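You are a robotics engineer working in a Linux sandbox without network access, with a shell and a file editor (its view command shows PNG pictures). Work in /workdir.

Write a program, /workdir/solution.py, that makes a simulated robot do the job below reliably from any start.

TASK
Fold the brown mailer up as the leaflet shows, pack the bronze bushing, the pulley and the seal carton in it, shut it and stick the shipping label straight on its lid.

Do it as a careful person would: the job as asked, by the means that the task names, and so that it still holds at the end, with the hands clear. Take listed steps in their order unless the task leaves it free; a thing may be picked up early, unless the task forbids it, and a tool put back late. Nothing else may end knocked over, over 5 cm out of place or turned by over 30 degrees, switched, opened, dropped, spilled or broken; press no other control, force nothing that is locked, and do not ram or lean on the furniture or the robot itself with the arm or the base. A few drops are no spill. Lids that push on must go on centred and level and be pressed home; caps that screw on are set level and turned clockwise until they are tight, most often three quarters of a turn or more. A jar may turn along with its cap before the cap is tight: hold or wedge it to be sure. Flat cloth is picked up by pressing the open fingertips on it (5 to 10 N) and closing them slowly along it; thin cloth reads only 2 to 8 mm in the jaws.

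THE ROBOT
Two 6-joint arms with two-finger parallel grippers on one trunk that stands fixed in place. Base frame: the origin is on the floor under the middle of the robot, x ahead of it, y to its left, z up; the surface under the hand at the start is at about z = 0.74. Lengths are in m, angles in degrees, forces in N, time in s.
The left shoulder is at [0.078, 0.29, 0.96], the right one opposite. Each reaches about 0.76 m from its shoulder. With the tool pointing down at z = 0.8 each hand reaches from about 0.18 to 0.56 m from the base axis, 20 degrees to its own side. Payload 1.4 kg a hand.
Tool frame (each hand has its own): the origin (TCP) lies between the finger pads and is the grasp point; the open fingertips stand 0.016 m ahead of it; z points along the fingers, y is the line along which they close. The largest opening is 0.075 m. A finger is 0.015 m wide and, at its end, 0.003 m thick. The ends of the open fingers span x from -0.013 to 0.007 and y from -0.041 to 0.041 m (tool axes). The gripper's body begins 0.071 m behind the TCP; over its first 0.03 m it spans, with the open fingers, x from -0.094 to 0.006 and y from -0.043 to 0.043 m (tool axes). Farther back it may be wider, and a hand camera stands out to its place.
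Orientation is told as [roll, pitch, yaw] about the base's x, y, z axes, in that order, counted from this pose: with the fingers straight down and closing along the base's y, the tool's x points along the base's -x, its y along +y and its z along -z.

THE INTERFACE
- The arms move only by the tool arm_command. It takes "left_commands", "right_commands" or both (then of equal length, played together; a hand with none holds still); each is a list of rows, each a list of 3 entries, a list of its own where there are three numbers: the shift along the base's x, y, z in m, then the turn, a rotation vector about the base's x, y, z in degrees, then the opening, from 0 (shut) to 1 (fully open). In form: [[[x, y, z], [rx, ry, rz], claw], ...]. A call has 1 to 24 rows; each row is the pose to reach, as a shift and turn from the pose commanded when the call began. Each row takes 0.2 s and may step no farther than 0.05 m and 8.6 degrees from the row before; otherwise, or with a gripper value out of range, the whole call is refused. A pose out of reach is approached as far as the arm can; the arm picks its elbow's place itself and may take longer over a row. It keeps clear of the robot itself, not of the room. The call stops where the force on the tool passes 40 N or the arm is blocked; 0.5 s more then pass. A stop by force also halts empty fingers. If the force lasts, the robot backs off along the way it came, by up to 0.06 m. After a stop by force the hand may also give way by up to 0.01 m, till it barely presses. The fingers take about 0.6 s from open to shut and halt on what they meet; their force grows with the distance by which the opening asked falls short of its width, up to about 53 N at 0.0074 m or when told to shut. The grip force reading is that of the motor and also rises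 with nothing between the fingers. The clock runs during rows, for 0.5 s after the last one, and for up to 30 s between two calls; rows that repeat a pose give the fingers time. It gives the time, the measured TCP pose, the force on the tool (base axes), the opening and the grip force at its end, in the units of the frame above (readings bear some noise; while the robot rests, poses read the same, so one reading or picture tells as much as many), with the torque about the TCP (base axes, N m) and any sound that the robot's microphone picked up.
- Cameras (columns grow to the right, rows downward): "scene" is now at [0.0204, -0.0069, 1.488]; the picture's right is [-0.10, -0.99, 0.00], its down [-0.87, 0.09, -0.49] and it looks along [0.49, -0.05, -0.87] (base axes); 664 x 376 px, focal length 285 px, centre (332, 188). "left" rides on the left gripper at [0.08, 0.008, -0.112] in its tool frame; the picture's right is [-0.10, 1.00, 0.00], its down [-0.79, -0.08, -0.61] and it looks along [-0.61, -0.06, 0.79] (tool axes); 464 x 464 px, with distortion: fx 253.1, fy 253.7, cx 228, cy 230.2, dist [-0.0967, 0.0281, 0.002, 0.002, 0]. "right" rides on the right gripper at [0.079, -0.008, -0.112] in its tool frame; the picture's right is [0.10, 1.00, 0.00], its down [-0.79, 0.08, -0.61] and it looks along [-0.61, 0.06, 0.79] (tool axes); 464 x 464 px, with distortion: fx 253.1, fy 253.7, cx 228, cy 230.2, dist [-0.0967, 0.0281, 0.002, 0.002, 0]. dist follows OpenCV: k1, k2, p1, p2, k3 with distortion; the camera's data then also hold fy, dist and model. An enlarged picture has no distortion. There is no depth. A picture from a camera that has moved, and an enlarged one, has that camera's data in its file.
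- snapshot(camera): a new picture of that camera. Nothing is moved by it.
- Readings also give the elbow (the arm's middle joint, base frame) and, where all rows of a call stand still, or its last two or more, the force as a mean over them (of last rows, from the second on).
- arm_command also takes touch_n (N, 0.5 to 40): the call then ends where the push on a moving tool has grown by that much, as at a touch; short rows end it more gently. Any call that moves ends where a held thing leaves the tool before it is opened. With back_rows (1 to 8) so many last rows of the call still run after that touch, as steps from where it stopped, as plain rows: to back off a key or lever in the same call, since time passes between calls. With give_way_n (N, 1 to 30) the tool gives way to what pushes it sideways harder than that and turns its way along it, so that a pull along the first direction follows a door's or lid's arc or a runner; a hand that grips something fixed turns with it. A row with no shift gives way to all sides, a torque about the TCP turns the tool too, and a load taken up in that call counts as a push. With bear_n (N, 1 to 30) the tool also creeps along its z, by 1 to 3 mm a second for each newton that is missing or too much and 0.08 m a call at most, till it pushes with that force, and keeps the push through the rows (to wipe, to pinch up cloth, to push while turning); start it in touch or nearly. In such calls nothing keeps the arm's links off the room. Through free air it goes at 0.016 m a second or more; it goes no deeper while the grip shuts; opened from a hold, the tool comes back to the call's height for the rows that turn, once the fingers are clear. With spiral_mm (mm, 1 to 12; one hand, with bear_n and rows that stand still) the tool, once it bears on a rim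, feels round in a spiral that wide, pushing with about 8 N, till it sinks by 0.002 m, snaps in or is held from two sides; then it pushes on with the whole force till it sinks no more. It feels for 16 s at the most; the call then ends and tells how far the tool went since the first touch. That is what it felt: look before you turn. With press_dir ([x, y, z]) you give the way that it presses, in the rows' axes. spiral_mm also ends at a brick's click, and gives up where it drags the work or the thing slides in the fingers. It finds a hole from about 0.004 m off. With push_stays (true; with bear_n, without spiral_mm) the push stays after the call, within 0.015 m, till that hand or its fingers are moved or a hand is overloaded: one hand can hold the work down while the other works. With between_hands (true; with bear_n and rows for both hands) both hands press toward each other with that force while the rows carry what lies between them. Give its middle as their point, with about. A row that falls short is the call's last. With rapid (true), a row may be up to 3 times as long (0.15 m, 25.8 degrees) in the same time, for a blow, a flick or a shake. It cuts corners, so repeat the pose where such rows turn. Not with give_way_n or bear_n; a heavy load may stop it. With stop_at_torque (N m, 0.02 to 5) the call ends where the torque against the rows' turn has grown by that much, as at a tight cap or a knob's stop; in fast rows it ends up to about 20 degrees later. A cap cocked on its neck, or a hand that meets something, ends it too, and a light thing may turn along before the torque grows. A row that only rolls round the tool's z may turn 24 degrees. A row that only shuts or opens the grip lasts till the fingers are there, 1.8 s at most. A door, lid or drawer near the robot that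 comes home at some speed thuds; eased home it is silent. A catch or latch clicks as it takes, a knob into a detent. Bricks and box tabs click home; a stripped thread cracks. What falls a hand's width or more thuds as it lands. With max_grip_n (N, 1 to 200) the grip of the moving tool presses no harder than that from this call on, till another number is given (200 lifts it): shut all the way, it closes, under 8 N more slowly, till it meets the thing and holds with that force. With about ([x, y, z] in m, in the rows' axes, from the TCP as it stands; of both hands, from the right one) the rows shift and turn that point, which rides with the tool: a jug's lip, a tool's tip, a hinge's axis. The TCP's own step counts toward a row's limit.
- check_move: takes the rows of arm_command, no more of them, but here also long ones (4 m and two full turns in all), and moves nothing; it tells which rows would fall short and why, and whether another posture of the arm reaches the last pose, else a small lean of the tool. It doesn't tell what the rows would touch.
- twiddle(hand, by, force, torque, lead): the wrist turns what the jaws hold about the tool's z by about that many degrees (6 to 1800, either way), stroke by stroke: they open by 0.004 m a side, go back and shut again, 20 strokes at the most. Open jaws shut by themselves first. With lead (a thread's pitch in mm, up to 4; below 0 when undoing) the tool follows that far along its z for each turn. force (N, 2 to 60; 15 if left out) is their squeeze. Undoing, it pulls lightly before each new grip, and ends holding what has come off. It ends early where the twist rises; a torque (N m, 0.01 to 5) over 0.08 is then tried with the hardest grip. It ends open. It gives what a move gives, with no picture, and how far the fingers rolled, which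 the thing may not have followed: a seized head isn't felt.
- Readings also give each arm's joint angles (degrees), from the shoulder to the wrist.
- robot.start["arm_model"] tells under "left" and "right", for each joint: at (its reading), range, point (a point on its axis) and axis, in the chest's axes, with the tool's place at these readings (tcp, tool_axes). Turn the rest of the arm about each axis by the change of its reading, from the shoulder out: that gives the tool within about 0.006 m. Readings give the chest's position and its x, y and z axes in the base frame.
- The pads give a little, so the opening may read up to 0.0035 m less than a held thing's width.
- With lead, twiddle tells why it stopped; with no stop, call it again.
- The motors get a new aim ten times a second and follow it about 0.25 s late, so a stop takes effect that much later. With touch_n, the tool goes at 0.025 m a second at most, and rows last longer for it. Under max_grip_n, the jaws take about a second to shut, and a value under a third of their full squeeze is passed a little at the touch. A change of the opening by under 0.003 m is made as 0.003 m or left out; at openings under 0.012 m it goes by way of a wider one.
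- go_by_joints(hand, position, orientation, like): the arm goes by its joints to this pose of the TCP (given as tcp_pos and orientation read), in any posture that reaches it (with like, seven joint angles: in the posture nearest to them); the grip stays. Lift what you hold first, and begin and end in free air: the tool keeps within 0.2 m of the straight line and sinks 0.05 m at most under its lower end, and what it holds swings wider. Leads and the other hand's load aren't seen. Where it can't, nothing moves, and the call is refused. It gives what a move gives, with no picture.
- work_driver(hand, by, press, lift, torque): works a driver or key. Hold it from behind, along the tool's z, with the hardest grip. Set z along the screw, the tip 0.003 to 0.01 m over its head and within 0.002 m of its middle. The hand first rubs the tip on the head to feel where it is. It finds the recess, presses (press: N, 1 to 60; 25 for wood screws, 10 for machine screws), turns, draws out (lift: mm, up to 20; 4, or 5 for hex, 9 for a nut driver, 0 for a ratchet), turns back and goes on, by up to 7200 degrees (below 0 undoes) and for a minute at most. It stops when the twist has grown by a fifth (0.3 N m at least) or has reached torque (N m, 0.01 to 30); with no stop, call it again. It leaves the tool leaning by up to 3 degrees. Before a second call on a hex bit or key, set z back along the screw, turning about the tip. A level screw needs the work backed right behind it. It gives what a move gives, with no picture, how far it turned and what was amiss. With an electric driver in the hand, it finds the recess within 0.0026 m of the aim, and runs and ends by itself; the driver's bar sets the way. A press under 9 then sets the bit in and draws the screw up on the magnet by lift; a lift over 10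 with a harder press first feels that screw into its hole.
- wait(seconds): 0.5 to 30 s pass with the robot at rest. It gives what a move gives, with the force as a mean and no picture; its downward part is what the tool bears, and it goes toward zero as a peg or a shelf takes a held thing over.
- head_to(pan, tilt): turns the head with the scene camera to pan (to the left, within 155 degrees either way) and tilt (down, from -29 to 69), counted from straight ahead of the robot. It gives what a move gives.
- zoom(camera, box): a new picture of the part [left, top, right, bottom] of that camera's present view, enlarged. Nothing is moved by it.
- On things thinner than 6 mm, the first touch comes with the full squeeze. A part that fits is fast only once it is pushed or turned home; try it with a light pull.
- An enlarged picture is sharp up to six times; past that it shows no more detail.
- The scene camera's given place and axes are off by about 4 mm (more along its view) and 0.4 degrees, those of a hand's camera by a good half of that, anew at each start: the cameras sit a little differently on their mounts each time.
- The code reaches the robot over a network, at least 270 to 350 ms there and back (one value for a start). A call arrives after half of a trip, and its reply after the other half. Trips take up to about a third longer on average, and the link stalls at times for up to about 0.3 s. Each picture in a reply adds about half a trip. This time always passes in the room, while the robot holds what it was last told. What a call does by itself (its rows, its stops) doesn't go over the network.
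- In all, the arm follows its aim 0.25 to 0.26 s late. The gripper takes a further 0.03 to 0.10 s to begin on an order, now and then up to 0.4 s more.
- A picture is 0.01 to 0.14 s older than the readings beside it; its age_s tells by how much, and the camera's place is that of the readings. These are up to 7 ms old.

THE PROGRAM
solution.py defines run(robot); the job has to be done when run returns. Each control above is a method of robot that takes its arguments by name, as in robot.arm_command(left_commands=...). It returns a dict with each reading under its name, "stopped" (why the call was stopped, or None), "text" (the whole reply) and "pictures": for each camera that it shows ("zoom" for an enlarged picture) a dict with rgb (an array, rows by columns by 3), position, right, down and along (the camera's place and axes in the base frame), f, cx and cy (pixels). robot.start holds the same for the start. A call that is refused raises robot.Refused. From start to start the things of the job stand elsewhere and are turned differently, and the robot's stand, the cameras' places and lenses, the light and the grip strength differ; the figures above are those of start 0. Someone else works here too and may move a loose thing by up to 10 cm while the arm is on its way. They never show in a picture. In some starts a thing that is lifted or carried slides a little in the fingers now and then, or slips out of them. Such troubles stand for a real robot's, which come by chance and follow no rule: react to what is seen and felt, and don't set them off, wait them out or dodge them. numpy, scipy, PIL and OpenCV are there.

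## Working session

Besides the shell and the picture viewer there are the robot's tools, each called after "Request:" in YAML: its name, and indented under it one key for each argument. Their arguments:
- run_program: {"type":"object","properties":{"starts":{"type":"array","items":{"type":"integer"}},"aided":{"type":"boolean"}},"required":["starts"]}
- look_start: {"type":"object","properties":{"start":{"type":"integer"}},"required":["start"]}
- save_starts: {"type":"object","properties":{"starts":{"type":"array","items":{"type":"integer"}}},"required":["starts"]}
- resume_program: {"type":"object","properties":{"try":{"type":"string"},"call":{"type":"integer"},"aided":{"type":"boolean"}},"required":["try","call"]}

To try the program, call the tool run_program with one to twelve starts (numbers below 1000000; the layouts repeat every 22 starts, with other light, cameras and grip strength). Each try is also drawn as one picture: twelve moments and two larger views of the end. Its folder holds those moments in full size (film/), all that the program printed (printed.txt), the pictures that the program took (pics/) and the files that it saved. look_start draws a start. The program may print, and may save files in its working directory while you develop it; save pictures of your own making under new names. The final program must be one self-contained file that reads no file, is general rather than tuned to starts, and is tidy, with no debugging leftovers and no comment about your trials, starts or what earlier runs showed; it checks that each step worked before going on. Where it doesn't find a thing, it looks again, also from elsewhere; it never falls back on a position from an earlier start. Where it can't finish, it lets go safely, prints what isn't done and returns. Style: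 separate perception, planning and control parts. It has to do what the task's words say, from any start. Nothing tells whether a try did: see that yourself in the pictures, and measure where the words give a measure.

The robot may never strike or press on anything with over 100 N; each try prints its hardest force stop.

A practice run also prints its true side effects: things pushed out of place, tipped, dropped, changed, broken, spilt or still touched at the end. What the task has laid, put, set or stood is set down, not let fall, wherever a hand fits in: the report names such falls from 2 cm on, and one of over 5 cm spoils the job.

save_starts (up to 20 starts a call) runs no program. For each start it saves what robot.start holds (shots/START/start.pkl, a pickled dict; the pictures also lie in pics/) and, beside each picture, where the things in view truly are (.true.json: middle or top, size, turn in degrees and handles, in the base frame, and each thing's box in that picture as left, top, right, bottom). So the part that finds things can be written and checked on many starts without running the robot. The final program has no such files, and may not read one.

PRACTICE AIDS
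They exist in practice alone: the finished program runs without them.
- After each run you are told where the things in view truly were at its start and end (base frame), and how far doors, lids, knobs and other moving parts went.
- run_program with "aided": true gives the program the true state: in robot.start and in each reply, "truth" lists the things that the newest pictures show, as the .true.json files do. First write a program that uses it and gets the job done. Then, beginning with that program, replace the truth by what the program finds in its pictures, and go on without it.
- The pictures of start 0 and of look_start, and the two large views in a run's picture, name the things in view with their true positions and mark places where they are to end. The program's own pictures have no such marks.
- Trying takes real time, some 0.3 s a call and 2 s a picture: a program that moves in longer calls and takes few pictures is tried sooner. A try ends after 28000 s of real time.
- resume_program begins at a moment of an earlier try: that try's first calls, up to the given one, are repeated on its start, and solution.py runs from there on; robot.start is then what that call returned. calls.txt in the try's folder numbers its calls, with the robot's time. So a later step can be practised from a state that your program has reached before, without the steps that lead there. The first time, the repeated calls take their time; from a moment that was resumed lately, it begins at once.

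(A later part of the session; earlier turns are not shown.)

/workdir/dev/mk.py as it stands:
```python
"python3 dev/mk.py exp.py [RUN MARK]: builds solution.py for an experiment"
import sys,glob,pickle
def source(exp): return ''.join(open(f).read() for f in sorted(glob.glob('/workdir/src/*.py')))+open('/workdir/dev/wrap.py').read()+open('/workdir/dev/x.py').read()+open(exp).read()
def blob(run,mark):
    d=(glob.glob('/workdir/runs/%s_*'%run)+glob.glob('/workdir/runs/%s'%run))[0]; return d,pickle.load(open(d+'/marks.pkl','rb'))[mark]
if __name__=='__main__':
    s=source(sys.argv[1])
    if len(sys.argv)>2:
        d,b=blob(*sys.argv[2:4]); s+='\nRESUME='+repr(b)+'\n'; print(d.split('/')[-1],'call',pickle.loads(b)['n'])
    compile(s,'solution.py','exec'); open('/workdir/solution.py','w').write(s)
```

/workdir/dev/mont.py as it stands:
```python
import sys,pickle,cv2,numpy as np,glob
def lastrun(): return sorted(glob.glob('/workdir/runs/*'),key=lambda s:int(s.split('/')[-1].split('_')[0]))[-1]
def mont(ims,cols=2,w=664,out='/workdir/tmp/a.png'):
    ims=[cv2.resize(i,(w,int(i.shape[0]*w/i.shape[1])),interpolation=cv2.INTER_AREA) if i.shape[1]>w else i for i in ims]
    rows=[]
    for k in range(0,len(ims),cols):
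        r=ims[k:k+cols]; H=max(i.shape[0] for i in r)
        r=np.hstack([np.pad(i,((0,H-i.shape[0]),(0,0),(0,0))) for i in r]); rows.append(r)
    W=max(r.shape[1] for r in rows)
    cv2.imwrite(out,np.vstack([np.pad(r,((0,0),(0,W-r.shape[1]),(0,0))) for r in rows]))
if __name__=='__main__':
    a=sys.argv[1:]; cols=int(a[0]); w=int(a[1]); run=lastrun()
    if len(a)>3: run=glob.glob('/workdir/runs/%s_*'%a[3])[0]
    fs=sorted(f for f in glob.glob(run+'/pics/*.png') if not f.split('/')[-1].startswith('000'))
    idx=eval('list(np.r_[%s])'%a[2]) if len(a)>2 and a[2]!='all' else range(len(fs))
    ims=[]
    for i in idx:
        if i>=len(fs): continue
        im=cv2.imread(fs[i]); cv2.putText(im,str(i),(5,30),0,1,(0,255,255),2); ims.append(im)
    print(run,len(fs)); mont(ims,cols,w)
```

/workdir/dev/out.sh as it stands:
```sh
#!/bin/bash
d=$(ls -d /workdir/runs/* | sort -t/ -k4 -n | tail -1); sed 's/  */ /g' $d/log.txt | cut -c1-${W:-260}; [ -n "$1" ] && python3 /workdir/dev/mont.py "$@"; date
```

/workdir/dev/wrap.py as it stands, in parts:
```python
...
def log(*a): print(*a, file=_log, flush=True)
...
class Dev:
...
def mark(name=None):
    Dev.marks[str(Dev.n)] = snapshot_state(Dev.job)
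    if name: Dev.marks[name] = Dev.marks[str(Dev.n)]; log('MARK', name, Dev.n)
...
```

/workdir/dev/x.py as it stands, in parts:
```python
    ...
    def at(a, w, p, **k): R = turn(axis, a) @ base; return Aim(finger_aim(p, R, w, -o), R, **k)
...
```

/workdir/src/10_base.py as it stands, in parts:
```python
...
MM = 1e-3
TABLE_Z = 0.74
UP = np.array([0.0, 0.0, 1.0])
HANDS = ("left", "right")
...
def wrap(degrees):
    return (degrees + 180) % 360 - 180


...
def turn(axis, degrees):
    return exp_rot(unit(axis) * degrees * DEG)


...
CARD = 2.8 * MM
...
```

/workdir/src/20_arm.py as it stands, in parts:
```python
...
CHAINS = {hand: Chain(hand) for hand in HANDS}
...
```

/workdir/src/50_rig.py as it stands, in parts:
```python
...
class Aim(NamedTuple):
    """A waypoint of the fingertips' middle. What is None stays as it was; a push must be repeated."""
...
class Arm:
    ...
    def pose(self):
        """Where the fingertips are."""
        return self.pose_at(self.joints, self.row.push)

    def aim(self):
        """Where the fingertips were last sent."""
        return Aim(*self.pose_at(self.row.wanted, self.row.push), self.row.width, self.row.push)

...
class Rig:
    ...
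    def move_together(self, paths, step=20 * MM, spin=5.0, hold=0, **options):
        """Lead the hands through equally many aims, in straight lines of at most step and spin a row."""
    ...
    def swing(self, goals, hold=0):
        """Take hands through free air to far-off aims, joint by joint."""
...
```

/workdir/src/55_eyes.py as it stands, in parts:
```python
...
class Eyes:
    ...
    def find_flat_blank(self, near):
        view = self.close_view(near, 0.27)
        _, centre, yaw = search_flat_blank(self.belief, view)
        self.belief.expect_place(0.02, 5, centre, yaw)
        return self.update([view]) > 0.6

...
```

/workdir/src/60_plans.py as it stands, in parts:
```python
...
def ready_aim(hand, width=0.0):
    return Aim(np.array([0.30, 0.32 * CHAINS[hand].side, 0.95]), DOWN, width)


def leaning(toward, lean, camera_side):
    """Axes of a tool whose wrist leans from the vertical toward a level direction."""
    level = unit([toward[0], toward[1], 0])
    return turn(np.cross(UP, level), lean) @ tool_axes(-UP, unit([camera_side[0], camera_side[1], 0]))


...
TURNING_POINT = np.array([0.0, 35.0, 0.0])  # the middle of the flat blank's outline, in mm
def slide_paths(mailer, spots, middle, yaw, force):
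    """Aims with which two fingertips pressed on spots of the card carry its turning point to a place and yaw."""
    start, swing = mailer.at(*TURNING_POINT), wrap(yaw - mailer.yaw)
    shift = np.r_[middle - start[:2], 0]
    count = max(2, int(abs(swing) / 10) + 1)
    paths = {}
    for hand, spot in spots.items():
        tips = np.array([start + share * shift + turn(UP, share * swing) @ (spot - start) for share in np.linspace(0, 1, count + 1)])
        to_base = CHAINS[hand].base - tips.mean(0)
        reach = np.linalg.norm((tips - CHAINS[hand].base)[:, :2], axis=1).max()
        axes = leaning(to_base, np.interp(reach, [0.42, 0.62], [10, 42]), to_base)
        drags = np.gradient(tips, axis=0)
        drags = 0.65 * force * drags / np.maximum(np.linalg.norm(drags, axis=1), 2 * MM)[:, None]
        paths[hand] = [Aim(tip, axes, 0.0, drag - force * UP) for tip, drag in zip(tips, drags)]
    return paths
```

```bash
cd /workdir && sed -i 's/drags = 0.65 \* force/drags = 0.3 * force/' src/60_plans.py && cat > dev/e5.py <<'E'
def exp(job):
    rig=job.rig; force=8
    for middle,yaw in (((0.39,0.10),0),((0.44,0.10),-80),((0.44,0.10),0)):
        mailer=job.mailer; middle=np.array(middle)
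        pivot = mailer.at(*TURNING_POINT + [0, 0, CARD / MM])
        across = turn(UP, -wrap(yaw - mailer.yaw) / 2) @ [0, 0.1, 0]
        paths = slide_paths(mailer, {"left": pivot + across, "right": pivot - across}, middle, yaw, force)
        rig.swing({hand: Aim(path[0].tip + 0.1 * UP, path[0].axes, 0.0) for hand, path in paths.items()})
        rig.move_together({hand: [Aim(path[0].tip + 0.012 * UP)] for hand, path in paths.items()},hold=1)
        rig.move_together({hand: [Aim(path[0].tip), Aim(push=-force * UP)] for hand, path in paths.items()}, step=5 * MM, hold=1)
        for k in range(1,len(paths['left'])):
            rig.move_together({h:[paths[h][k]] for h in HANDS},step=12*MM); m=Dev.truth['brown mailer']; B=turn(UP,m['yaw']); c=np.array(m['centre'])
            log(k,m['centre'],m['yaw'],*[(B.T@(rig.arms[h].pose()[0]-c)*1e3).round() for h in HANDS],*[((rig.arms[h].aim().tip-rig.arms[h].pose()[0])*1e3).round() for h in HANDS],'corner',(c+B@[-.2256,-.046,0])[:2]*1e3)
        rig.move_together({hand: [Aim(push=-force * UP), Aim(), Aim(path[-1].tip + 0.1 * UP)] for hand, path in paths.items()})
        rig.swing({hand: ready_aim(hand) for hand in HANDS})
        job.eyes.find_flat_blank(np.r_[middle, TABLE_Z]); mark('s')
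E
python3 dev/mk.py dev/e5.py 025 cal
```

```text
025_start5 call 40
```

Request:
resume_program:
  try: "025_start5"
  call: 40
  aided: true

```text
start 5: the program ran to its end; ended at 187 s after 39 calls; force stops 0; side effects: none; picture: runs/027_start5/film.png
truly, at the start (base frame, m): brown mailer middle [0.353, 0.16, 0.741], turned -91.0 degrees; bronze bushing middle [0.293, 0.471, 0.749], turned 61.0 degrees; brown mailer inside top [0.357, 0.16, 0.743], turned -91.0 degrees; pulley middle [0.457, 0.446, 0.748], turned 45.0 degrees; seal carton middle [0.604, 0.357, 0.748], turned 109.0 degrees; shipping label middle [0.375, -0.267, 0.815], turned -94.0 degrees; label feeder middle [0.423, -0.27, 0.777], turned -94.0 degrees; brown mailer left front ear middle [0.274, 0.275, 0.741], turned to -0.0 degrees (shut 90.0, open 0.0); brown mailer left outer wall middle [0.356, 0.285, 0.741], turned to -0.0 degrees (shut 90.0, open 0.0); brown mailer left wall top middle [0.357, 0.32, 0.741], turned to -0.0 degrees (shut 90.0, open 0.0); brown mailer left inner wall middle [0.358, 0.354, 0.741], turned to -0.0 degrees (shut 90.0, open 0.0); brown mailer front wall middle [0.27, 0.162, 0.741], turned to 0.0 degrees (shut 90.0, open 0.0); brown mailer left back ear middle [0.437, 0.271, 0.741], turned to 0.0 degrees (shut 90.0, open 0.0); brown mailer back wall middle [0.436, 0.158, 0.741], turned to -0.0 degrees (shut 90.0, open 0.0); brown mailer right front ear middle [0.269, 0.05, 0.741], turned to -0.0 degrees (shut 90.0, open 0.0); brown mailer left lid wing middle [0.52, 0.261, 0.741], turned to 0.0 degrees (shut 90.0, open 0.0)
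truly, at the end (base frame, m): brown mailer middle [0.408, 0.084, 0.741], turned -31.0 degrees; bronze bushing middle [0.293, 0.471, 0.749], turned 61.0 degrees; brown mailer inside top [0.41, 0.088, 0.743], turned -31.0 degrees; pulley middle [0.457, 0.446, 0.748], turned 45.0 degrees; seal carton middle [0.604, 0.357, 0.748], turned 109.0 degrees; shipping label middle [0.375, -0.267, 0.815], turned -94.0 degrees; label feeder middle [0.423, -0.27, 0.777], turned -94.0 degrees; brown mailer left lid wing middle [0.403, 0.279, 0.742], turned to 0.1 degrees (shut 90.0, open 0.0); brown mailer left back ear middle [0.354, 0.212, 0.742], turned to 0.2 degrees (shut 90.0, open 0.0); brown mailer left inner wall middle [0.242, 0.184, 0.742], turned to 0.0 degrees (shut 90.0, open 0.0); brown mailer left wall top middle [0.271, 0.167, 0.742], turned to 0.0 degrees (shut 90.0, open 0.0); brown mailer left outer wall middle [0.301, 0.149, 0.742], turned to 0.0 degrees (shut 90.0, open 0.0); brown mailer lid middle [0.493, 0.225, 0.742], turned to 0.0 degrees (shut 90.0, open 0.0); brown mailer back wall middle [0.451, 0.155, 0.741], turned to -0.0 degrees (shut 90.0, open 0.0); brown mailer tuck flap middle [0.533, 0.292, 0.742], turned to 0.0 degrees (shut 90.0, open 0.0); brown mailer left front ear middle [0.27, 0.072, 0.742], turned to 0.1 degrees (shut 90.0, open 0.0)
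truly, parts that move: brown mailer left front ear turns from 90 (shut) to 0 (open) degrees: -0 at the start, -0 to 0.1 on the way, 0.1 at the end; brown mailer left outer wall turns from 90 (shut) to 0 (open) degrees: -0 at the start, -0 to 0.1 on the way, 0 at the end; brown mailer left wall top turns from 90 (shut) to 0 (open) degrees: -0 at the start, -0 to -0 on the way, 0 at the end; brown mailer left inner wall turns from 90 (shut) to 0 (open) degrees: -0 at the start, -0 to -0 on the way, 0 at the end; brown mailer front wall turns from 90 (shut) to 0 (open) degrees: 0 at the start, 0 to 0.1 on the way, 0.1 at the end; brown mailer left back ear turns from 90 (shut) to 0 (open) degrees: 0 at the start, 0 to 0.2 on the way, 0.2 at the end; brown mailer back wall turns from 90 (shut) to 0 (open) degrees: -0 at the start, -0 to -0 on the way, -0 at the end; brown mailer right front ear turns from 90 (shut) to 0 (open) degrees: -0 at the start, -0 to 0.1 on the way, 0.1 at the end
```

```bash
cd /workdir && dev/out.sh
```

```text
1 [0.353, 0.159, 0.741] -91.0 [-70. 110. 4.] [ 68. -24. 7.] [-9. 8. -2.] [ 9. -17. -5.] corner [310.9 385.4]
2 [0.353, 0.154, 0.742] -86.0 [-68. 108. 4.] [ 75. -20. 6.] [-15. 8. -3.] [ 10. -18. -5.] corner [291.4 375.8]
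3 [0.352, 0.146, 0.741] -80.0 [-67. 103. 4.] [ 83. -12. 6.] [-16. 8. -3.] [ 9. -14. -4.] corner [267.5 360.2]
4 [0.349, 0.138, 0.741] -73.0 [-66. 99. 4.] [92. -7. 5.] [-15. 6. -2.] [ 9. -10. -3.] corner [239.1 340.3]
5 [0.348, 0.13, 0.741] -67.0 [-65. 96. 4.] [96. -4. 5.] [-18. 3. -2.] [11. -9. -3.] corner [217.5 319.7]
6 [0.348, 0.122, 0.741] -61.0 [-64. 90. 4.] [99. -2. 5.] [-19. 2. -3.] [14. -9. -3.] corner [198.4 297. ]
7 [0.348, 0.114, 0.741] -55.0 [-63. 84. 4.] [102. -0. 5.] [-20. -1. -3.] [17. -7. -3.] corner [180.9 272.4]
8 [0.349, 0.105, 0.741] -47.0 [-61. 78. 5.] [106. -1. 4.] [-19. -2. -3.] [17. -4. -2.] corner [161.5 238.6]
9 [0.35, 0.096, 0.742] -40.0 [-60. 69. 4.] [109. 1. 3.] [-17. -1. -3.] [16. -1. -2.] corner [147.6 205.8]
10 [0.351, 0.087, 0.741] -32.0 [-58. 63. 5.] [111. 1. 4.] [-17. -1. -3.] [15. 1. -3.] corner [135.3 167.5]
 #56 pic0 scene fit 0.92 [359.4 87.7] -32.3 {}
MARK s 56
1 [0.351, 0.087, 0.741] -32.0 [-77. 97. 4.] [ 91. -16. 5.] [28. 1. -2.] [-5. -8. -3.] corner [135.3 167.5]
2 [0.352, 0.086, 0.741] -34.0 [-77. 97. 3.] [ 91. -18. 6.] [52. 0. -1.] [ -6. -10. -4.] corner [139.2 174. ]
3 [0.355, 0.084, 0.741] -39.0 [-76. 99. 3.] [ 88. -17. 5.] [66. -2. -1.] [-6. -9. -4.] corner [150.7 190.2]
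4 [0.361, 0.084, 0.741] -44.0 [-73. 101. 2.] [ 82. -18. 5.] [74. -7. -1.] [-5. -7. -3.] corner [166.8 207.6]
5 [0.373, 0.085, 0.742] -52.0 [-67. 106. 1.] [ 76. -20. 4.] [ 65. -12. -0.] [-5. -4. -4.] corner [197.9 234.5]
 #67 pic1 scene fit 0.99 [388.6 85.1] -55.1 {}
MARK s 67
1 [0.38, 0.085, 0.742] -55.0 [-40. 127. 3.] [ 52. -51. 4.] [-8. 8. -2.] [21. -4. -3.] corner [212.9 243.4]
2 [0.383, 0.085, 0.741] -53.0 [-41. 126. 5.] [ 55. -49. 4.] [-18. 9. -3.] [32. -7. -3.] corner [210.5 237.5]
3 [0.389, 0.085, 0.742] -48.0 [-41. 119. 3.] [ 58. -49. 2.] [-21. 7. -2.] [37. -7. -2.] corner [203.9 221.9]
4 [0.396, 0.085, 0.741] -44.0 [-46. 111. 5.] [ 62. -46. 4.] [-23. 4. -3.] [40. -6. -2.] corner [201.8 208.6]
5 [0.402, 0.084, 0.741] -39.0 [-50. 101. 5.] [ 67. -43. 3.] [-22. 2. -3.] [40. -3. -1.] corner [197.7 190.2]
6 [0.409, 0.083, 0.741] -32.0 [-53. 93. 5.] [ 75. -37. 4.] [-19. -1. -3.] [34. -0. -2.] corner [193.3 163.5]
 #79 pic2 scene fit 0.98 [417.1 84.5] -31.1 {}
MARK s 79
calls 79 real 91 s
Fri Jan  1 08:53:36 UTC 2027
```

```bash
cd /workdir && cat > dev/e6.py <<'E'
def exp(job):
    rig=job.rig; middle=np.array([0.44,0.10])
    for swing,co,force,mu,step,r,lean in ((-50,1,8,.4,12,.1,15),(50,1,8,.4,12,.1,15),(-50,1,8,.4,30,.1,15),(50,0,8,.4,30,.1,15),(-50,1,4,.4,20,.1,15),(50,1,14,.4,20,.1,15)):
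        mailer=job.mailer; yaw=mailer.yaw+swing
        pivot = mailer.at(*TURNING_POINT + [0, 0, CARD / MM])
        across = turn(UP, -swing / 2+15) @ [0, r, 0]
        paths = slide_paths(mailer, {"left": pivot + across, "right": pivot - across}, middle, yaw, force)
        for h,p in paths.items():
            tb=CHAINS[h].base-p[len(p)//2].tip
            paths[h]=[a._replace(axes=turn(UP,co*s)@leaning(tb,lean+(10 if h=='right' else -5),tb),push=a.push*[mu/.3,mu/.3,1]) for a,s in zip(p,np.linspace(-swing/2,swing/2,len(p)))]
        rig.swing({hand: Aim(path[0].tip + 0.08 * UP, path[0].axes, 0.0) for hand, path in paths.items()})
        rig.move_together({hand: [Aim(path[0].tip + 0.008 * UP)] for hand, path in paths.items()},hold=1)
        rig.move_together({hand: [Aim(path[0].tip), Aim(push=-force * UP)] for hand, path in paths.items()}, step=5 * MM, hold=1)
        def st():
            m=Dev.truth['brown mailer']; B=turn(UP,m['yaw']); c=np.array(m['centre'])
            return m['yaw'],np.array([(B.T@(rig.arms[h].pose()[0]-c)*1e3).round()[:2] for h in HANDS]).ravel()
        y0,s0=st(); rig.move_together(paths,step=step*MM,spin=8,hold=1); y1,s1=st()
        log((swing,co,force,mu,step,r),'turned',y1-y0,'slip',s1-s0,'lag',*[((rig.arms[h].aim().tip-rig.arms[h].pose()[0])*1e3).round() for h in HANDS])
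        rig.move_together({hand: [Aim(push=-force * UP), Aim(), Aim(path[-1].tip + 0.08 * UP)] for hand, path in paths.items()})
        rig.swing({hand: ready_aim(hand) for hand in HANDS})
        job.eyes.find_flat_blank(np.r_[middle, TABLE_Z])
E
python3 dev/mk.py dev/e6.py 027 79
```

```text
027_start5 call 79
```

Request:
resume_program:
  try: "027_start5"
  call: 79
  aided: true

```text
start 5: the program ran to its end; ended at 295 s after 42 calls; force stops 0; side effects: none; picture: runs/028_start5/film.png
truly, at the start (base frame, m): brown mailer middle [0.353, 0.16, 0.741], turned -91.0 degrees; bronze bushing middle [0.293, 0.471, 0.749], turned 61.0 degrees; brown mailer inside top [0.357, 0.16, 0.743], turned -91.0 degrees; pulley middle [0.457, 0.446, 0.748], turned 45.0 degrees; seal carton middle [0.604, 0.357, 0.748], turned 109.0 degrees; shipping label middle [0.375, -0.267, 0.815], turned -94.0 degrees; label feeder middle [0.423, -0.27, 0.777], turned -94.0 degrees; brown mailer left front ear middle [0.274, 0.275, 0.741], turned to -0.0 degrees (shut 90.0, open 0.0); brown mailer left outer wall middle [0.356, 0.285, 0.741], turned to -0.0 degrees (shut 90.0, open 0.0); brown mailer left wall top middle [0.357, 0.32, 0.741], turned to -0.0 degrees (shut 90.0, open 0.0); brown mailer left inner wall middle [0.358, 0.354, 0.741], turned to -0.0 degrees (shut 90.0, open 0.0); brown mailer front wall middle [0.27, 0.162, 0.741], turned to 0.0 degrees (shut 90.0, open 0.0); brown mailer left back ear middle [0.437, 0.271, 0.741], turned to 0.0 degrees (shut 90.0, open 0.0); brown mailer back wall middle [0.436, 0.158, 0.741], turned to -0.0 degrees (shut 90.0, open 0.0); brown mailer right front ear middle [0.269, 0.05, 0.741], turned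 to -0.0 degrees (shut 90.0, open 0.0); brown mailer left lid wing middle [0.52, 0.261, 0.741], turned to 0.0 degrees (shut 90.0, open 0.0)
truly, at the end (base frame, m): brown mailer middle [0.412, 0.073, 0.742], turned -42.0 degrees; bronze bushing middle [0.293, 0.471, 0.749], turned 61.0 degrees; brown mailer inside top [0.415, 0.076, 0.743], turned -42.0 degrees; pulley middle [0.457, 0.446, 0.748], turned 45.0 degrees; seal carton middle [0.604, 0.357, 0.748], turned 109.0 degrees; shipping label middle [0.375, -0.267, 0.815], turned -94.0 degrees; label feeder middle [0.423, -0.27, 0.777], turned -94.0 degrees; brown mailer left inner wall middle [0.267, 0.201, 0.742], turned to 0.0 degrees (shut 90.0, open 0.0); brown mailer left wall top middle [0.293, 0.179, 0.742], turned to 0.0 degrees (shut 90.0, open 0.0); brown mailer left back ear middle [0.382, 0.208, 0.742], turned to 0.0 degrees (shut 90.0, open 0.0); brown mailer left lid wing middle [0.443, 0.265, 0.742], turned to 0.1 degrees (shut 90.0, open 0.0); brown mailer left outer wall middle [0.319, 0.156, 0.742], turned to 0.0 degrees (shut 90.0, open 0.0); brown mailer left front ear middle [0.274, 0.086, 0.742], turned to 0.1 degrees (shut 90.0, open 0.0); brown mailer back wall middle [0.468, 0.135, 0.742], turned to -0.0 degrees (shut 90.0, open 0.0); brown mailer lid middle [0.521, 0.196, 0.741], turned to 0.0 degrees (shut 90.0, open 0.0); brown mailer tuck flap middle [0.573, 0.254, 0.742], turned to 0.0 degrees (shut 90.0, open 0.0)
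truly, parts that move: brown mailer left front ear turns from 90 (shut) to 0 (open) degrees: -0 at the start, -0 to 0.1 on the way, 0.1 at the end; brown mailer left outer wall turns from 90 (shut) to 0 (open) degrees: -0 at the start, -0 to 0.1 on the way, 0 at the end; brown mailer left wall top turns from 90 (shut) to 0 (open) degrees: -0 at the start, -0 to -0 on the way, 0 at the end; brown mailer left inner wall turns from 90 (shut) to 0 (open) degrees: -0 at the start, -0 to -0 on the way, 0 at the end; brown mailer front wall turns from 90 (shut) to 0 (open) degrees: 0 at the start, 0 to 0.1 on the way, 0.1 at the end; brown mailer left back ear turns from 90 (shut) to 0 (open) degrees: 0 at the start, 0 to 0.2 on the way, 0 at the end; brown mailer back wall turns from 90 (shut) to 0 (open) degrees: -0 at the start, -0 to -0 on the way, -0 at the end; brown mailer right front ear turns from 90 (shut) to 0 (open) degrees: -0 at the start, -0 to 0.1 on the way, 0.1 at the end
```

```bash
cd /workdir && dev/out.sh; head -3 runs/027_start5/calls.txt; tail -2 runs/027_start5/calls.txt
```

```text
(-50, 1, 8, 0.4, 12, 0.1) turned -35.0 slip [ -2. 9. -13. -15.] lag [18. -1. -1.] [-8. -2. -4.]
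 #86 pic0 scene fit 0.99 [410.9 85.6] -65.8 {}
(50, 1, 8, 0.4, 12, 0.1) turned 37.0 slip [ 0. -18. 13. 14.] lag [-13. -2. -3.] [ 1. 1. -2.]
 #93 pic1 scene fit 0.99 [428.9 69.2] -28.7 {}
(-50, 1, 8, 0.4, 30, 0.1) turned -43.0 slip [-1. 9. -8. 1.] lag [ 6. 2. -2.] [-7. -2. -2.]
 #100 pic2 scene fit 0.99 [400.6 77.6] -74.1 {}
(50, 0, 8, 0.4, 30, 0.1) turned 30.0 slip [ 4. -19. 11. 32.] lag [-15. 1. -3.] [ 6. 2. -2.]
 #107 pic3 scene fit 1.00 [411.8 70.6] -43.6 {}
(-50, 1, 4, 0.4, 20, 0.1) turned -35.0 slip [ -3. 18. -14. -23.] lag [ 6. -0. -1.] [-5. -2. -3.]
 #114 pic4 scene fit 0.99 [412. 89.7] -79.4 {}
(50, 1, 14, 0.4, 20, 0.1) turned 37.0 slip [ 8. -14. 8. 10.] lag [-16. -0. -2.] [ 7. 5. -3.]
 #121 pic5 scene fit 1.00 [421.5 72.9] -41.5 {}
calls 121 real 110 s
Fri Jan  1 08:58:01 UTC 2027
1 2.3 s arm_command
2 3.8 s head_to
3 4.1 s snapshot
78 185.9 s arm_command
79 186.2 s zoom
```

```bash
cd /workdir && ls -la . src dev && wc -l src/* dev/*.py
```

```text
.:
total 224
drwxr-xr-x 10 agent agent   4096 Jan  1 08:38 .
drwxr-xr-x 22 root  root    4096 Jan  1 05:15 ..
drwxr-xr-x  2 agent agent   4096 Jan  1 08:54 dev
drwxr-xr-x  2 agent agent   4096 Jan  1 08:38 old
drwxr-xr-x  2 agent agent   4096 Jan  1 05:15 pics
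drwxr-xr-x 30 agent agent   4096 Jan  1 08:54 runs
drwxr-xr-x 24 agent agent   4096 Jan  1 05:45 shots
-rw-r--r--  1 agent agent 183585 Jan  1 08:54 solution.py
drwxr-xr-x  2 agent agent   4096 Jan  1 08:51 src
drwxr-xr-x  3 agent agent   4096 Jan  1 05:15 start0
drwxr-xr-x  2 agent agent   4096 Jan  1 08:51 tmp

dev:
total 84
drwxr-xr-x  2 agent agent 4096 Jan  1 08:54 .
drwxr-xr-x 10 agent agent 4096 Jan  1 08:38 ..
-rw-r--r--  1 agent agent  284 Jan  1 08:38 e1.py
-rw-r--r--  1 agent agent 1176 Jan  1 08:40 e2.py
-rw-r--r--  1 agent agent  465 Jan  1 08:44 e3.py
-rw-r--r--  1 agent agent 1061 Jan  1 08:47 e4.py
-rw-r--r--  1 agent agent 1418 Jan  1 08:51 e5.py
-rw-r--r--  1 agent agent 1810 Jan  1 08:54 e6.py
-rw-r--r--  1 agent agent  443 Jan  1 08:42 fake.py
-rw-r--r--  1 agent agent 1379 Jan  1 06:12 gview.py
-rw-r--r--  1 agent agent 1967 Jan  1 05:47 kin.py
-rw-r--r--  1 agent agent 1538 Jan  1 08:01 lay.py
-rw-r--r--  1 agent agent  706 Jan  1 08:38 mk.py
-rw-r--r--  1 agent agent 3043 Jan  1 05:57 model.py
-rw-r--r--  1 agent agent 1172 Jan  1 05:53 mont.py
-rw-r--r--  1 agent agent  869 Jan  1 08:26 off.py
-rwxr-xr-x  1 agent agent  171 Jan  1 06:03 out.sh
-rw-r--r--  1 agent agent  789 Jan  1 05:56 rect.py
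-rw-r--r--  1 agent agent 4316 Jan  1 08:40 wrap.py
-rw-r--r--  1 agent agent 1950 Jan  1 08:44 x.py

src:
total 72
drwxr-xr-x  2 agent agent  4096 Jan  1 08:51 .
drwxr-xr-x 10 agent agent  4096 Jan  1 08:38 ..
-rw-r--r--  1 agent agent  8533 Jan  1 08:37 10_base.py
-rw-r--r--  1 agent agent  5813 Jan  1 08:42 20_arm.py
-rw-r--r--  1 agent agent  6339 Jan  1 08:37 30_belief.py
-rw-r--r--  1 agent agent 10409 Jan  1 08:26 35_edges.py
-rw-r--r--  1 agent agent 10307 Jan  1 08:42 50_rig.py
-rw-r--r--  1 agent agent  1771 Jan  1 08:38 55_eyes.py
-rw-r--r--  1 agent agent  3549 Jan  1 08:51 60_plans.py
-rw-r--r--  1 agent agent  2096 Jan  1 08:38 70_steps.py
  208 src/10_base.py
  119 src/20_arm.py
  129 src/30_belief.py
  185 src/35_edges.py
  218 src/50_rig.py
   41 src/55_eyes.py
   72 src/60_plans.py
   43 src/70_steps.py
    7 dev/e1.py
   19 dev/e2.py
   10 dev/e3.py
   14 dev/e4.py
   16 dev/e5.py
   21 dev/e6.py
    9 dev/fake.py
   19 dev/gview.py
   43 dev/kin.py
   29 dev/lay.py
   10 dev/mk.py
   48 dev/model.py
   20 dev/mont.py
   13 dev/off.py
   14 dev/rect.py
   66 dev/wrap.py
   25 dev/x.py
 1398 total
```

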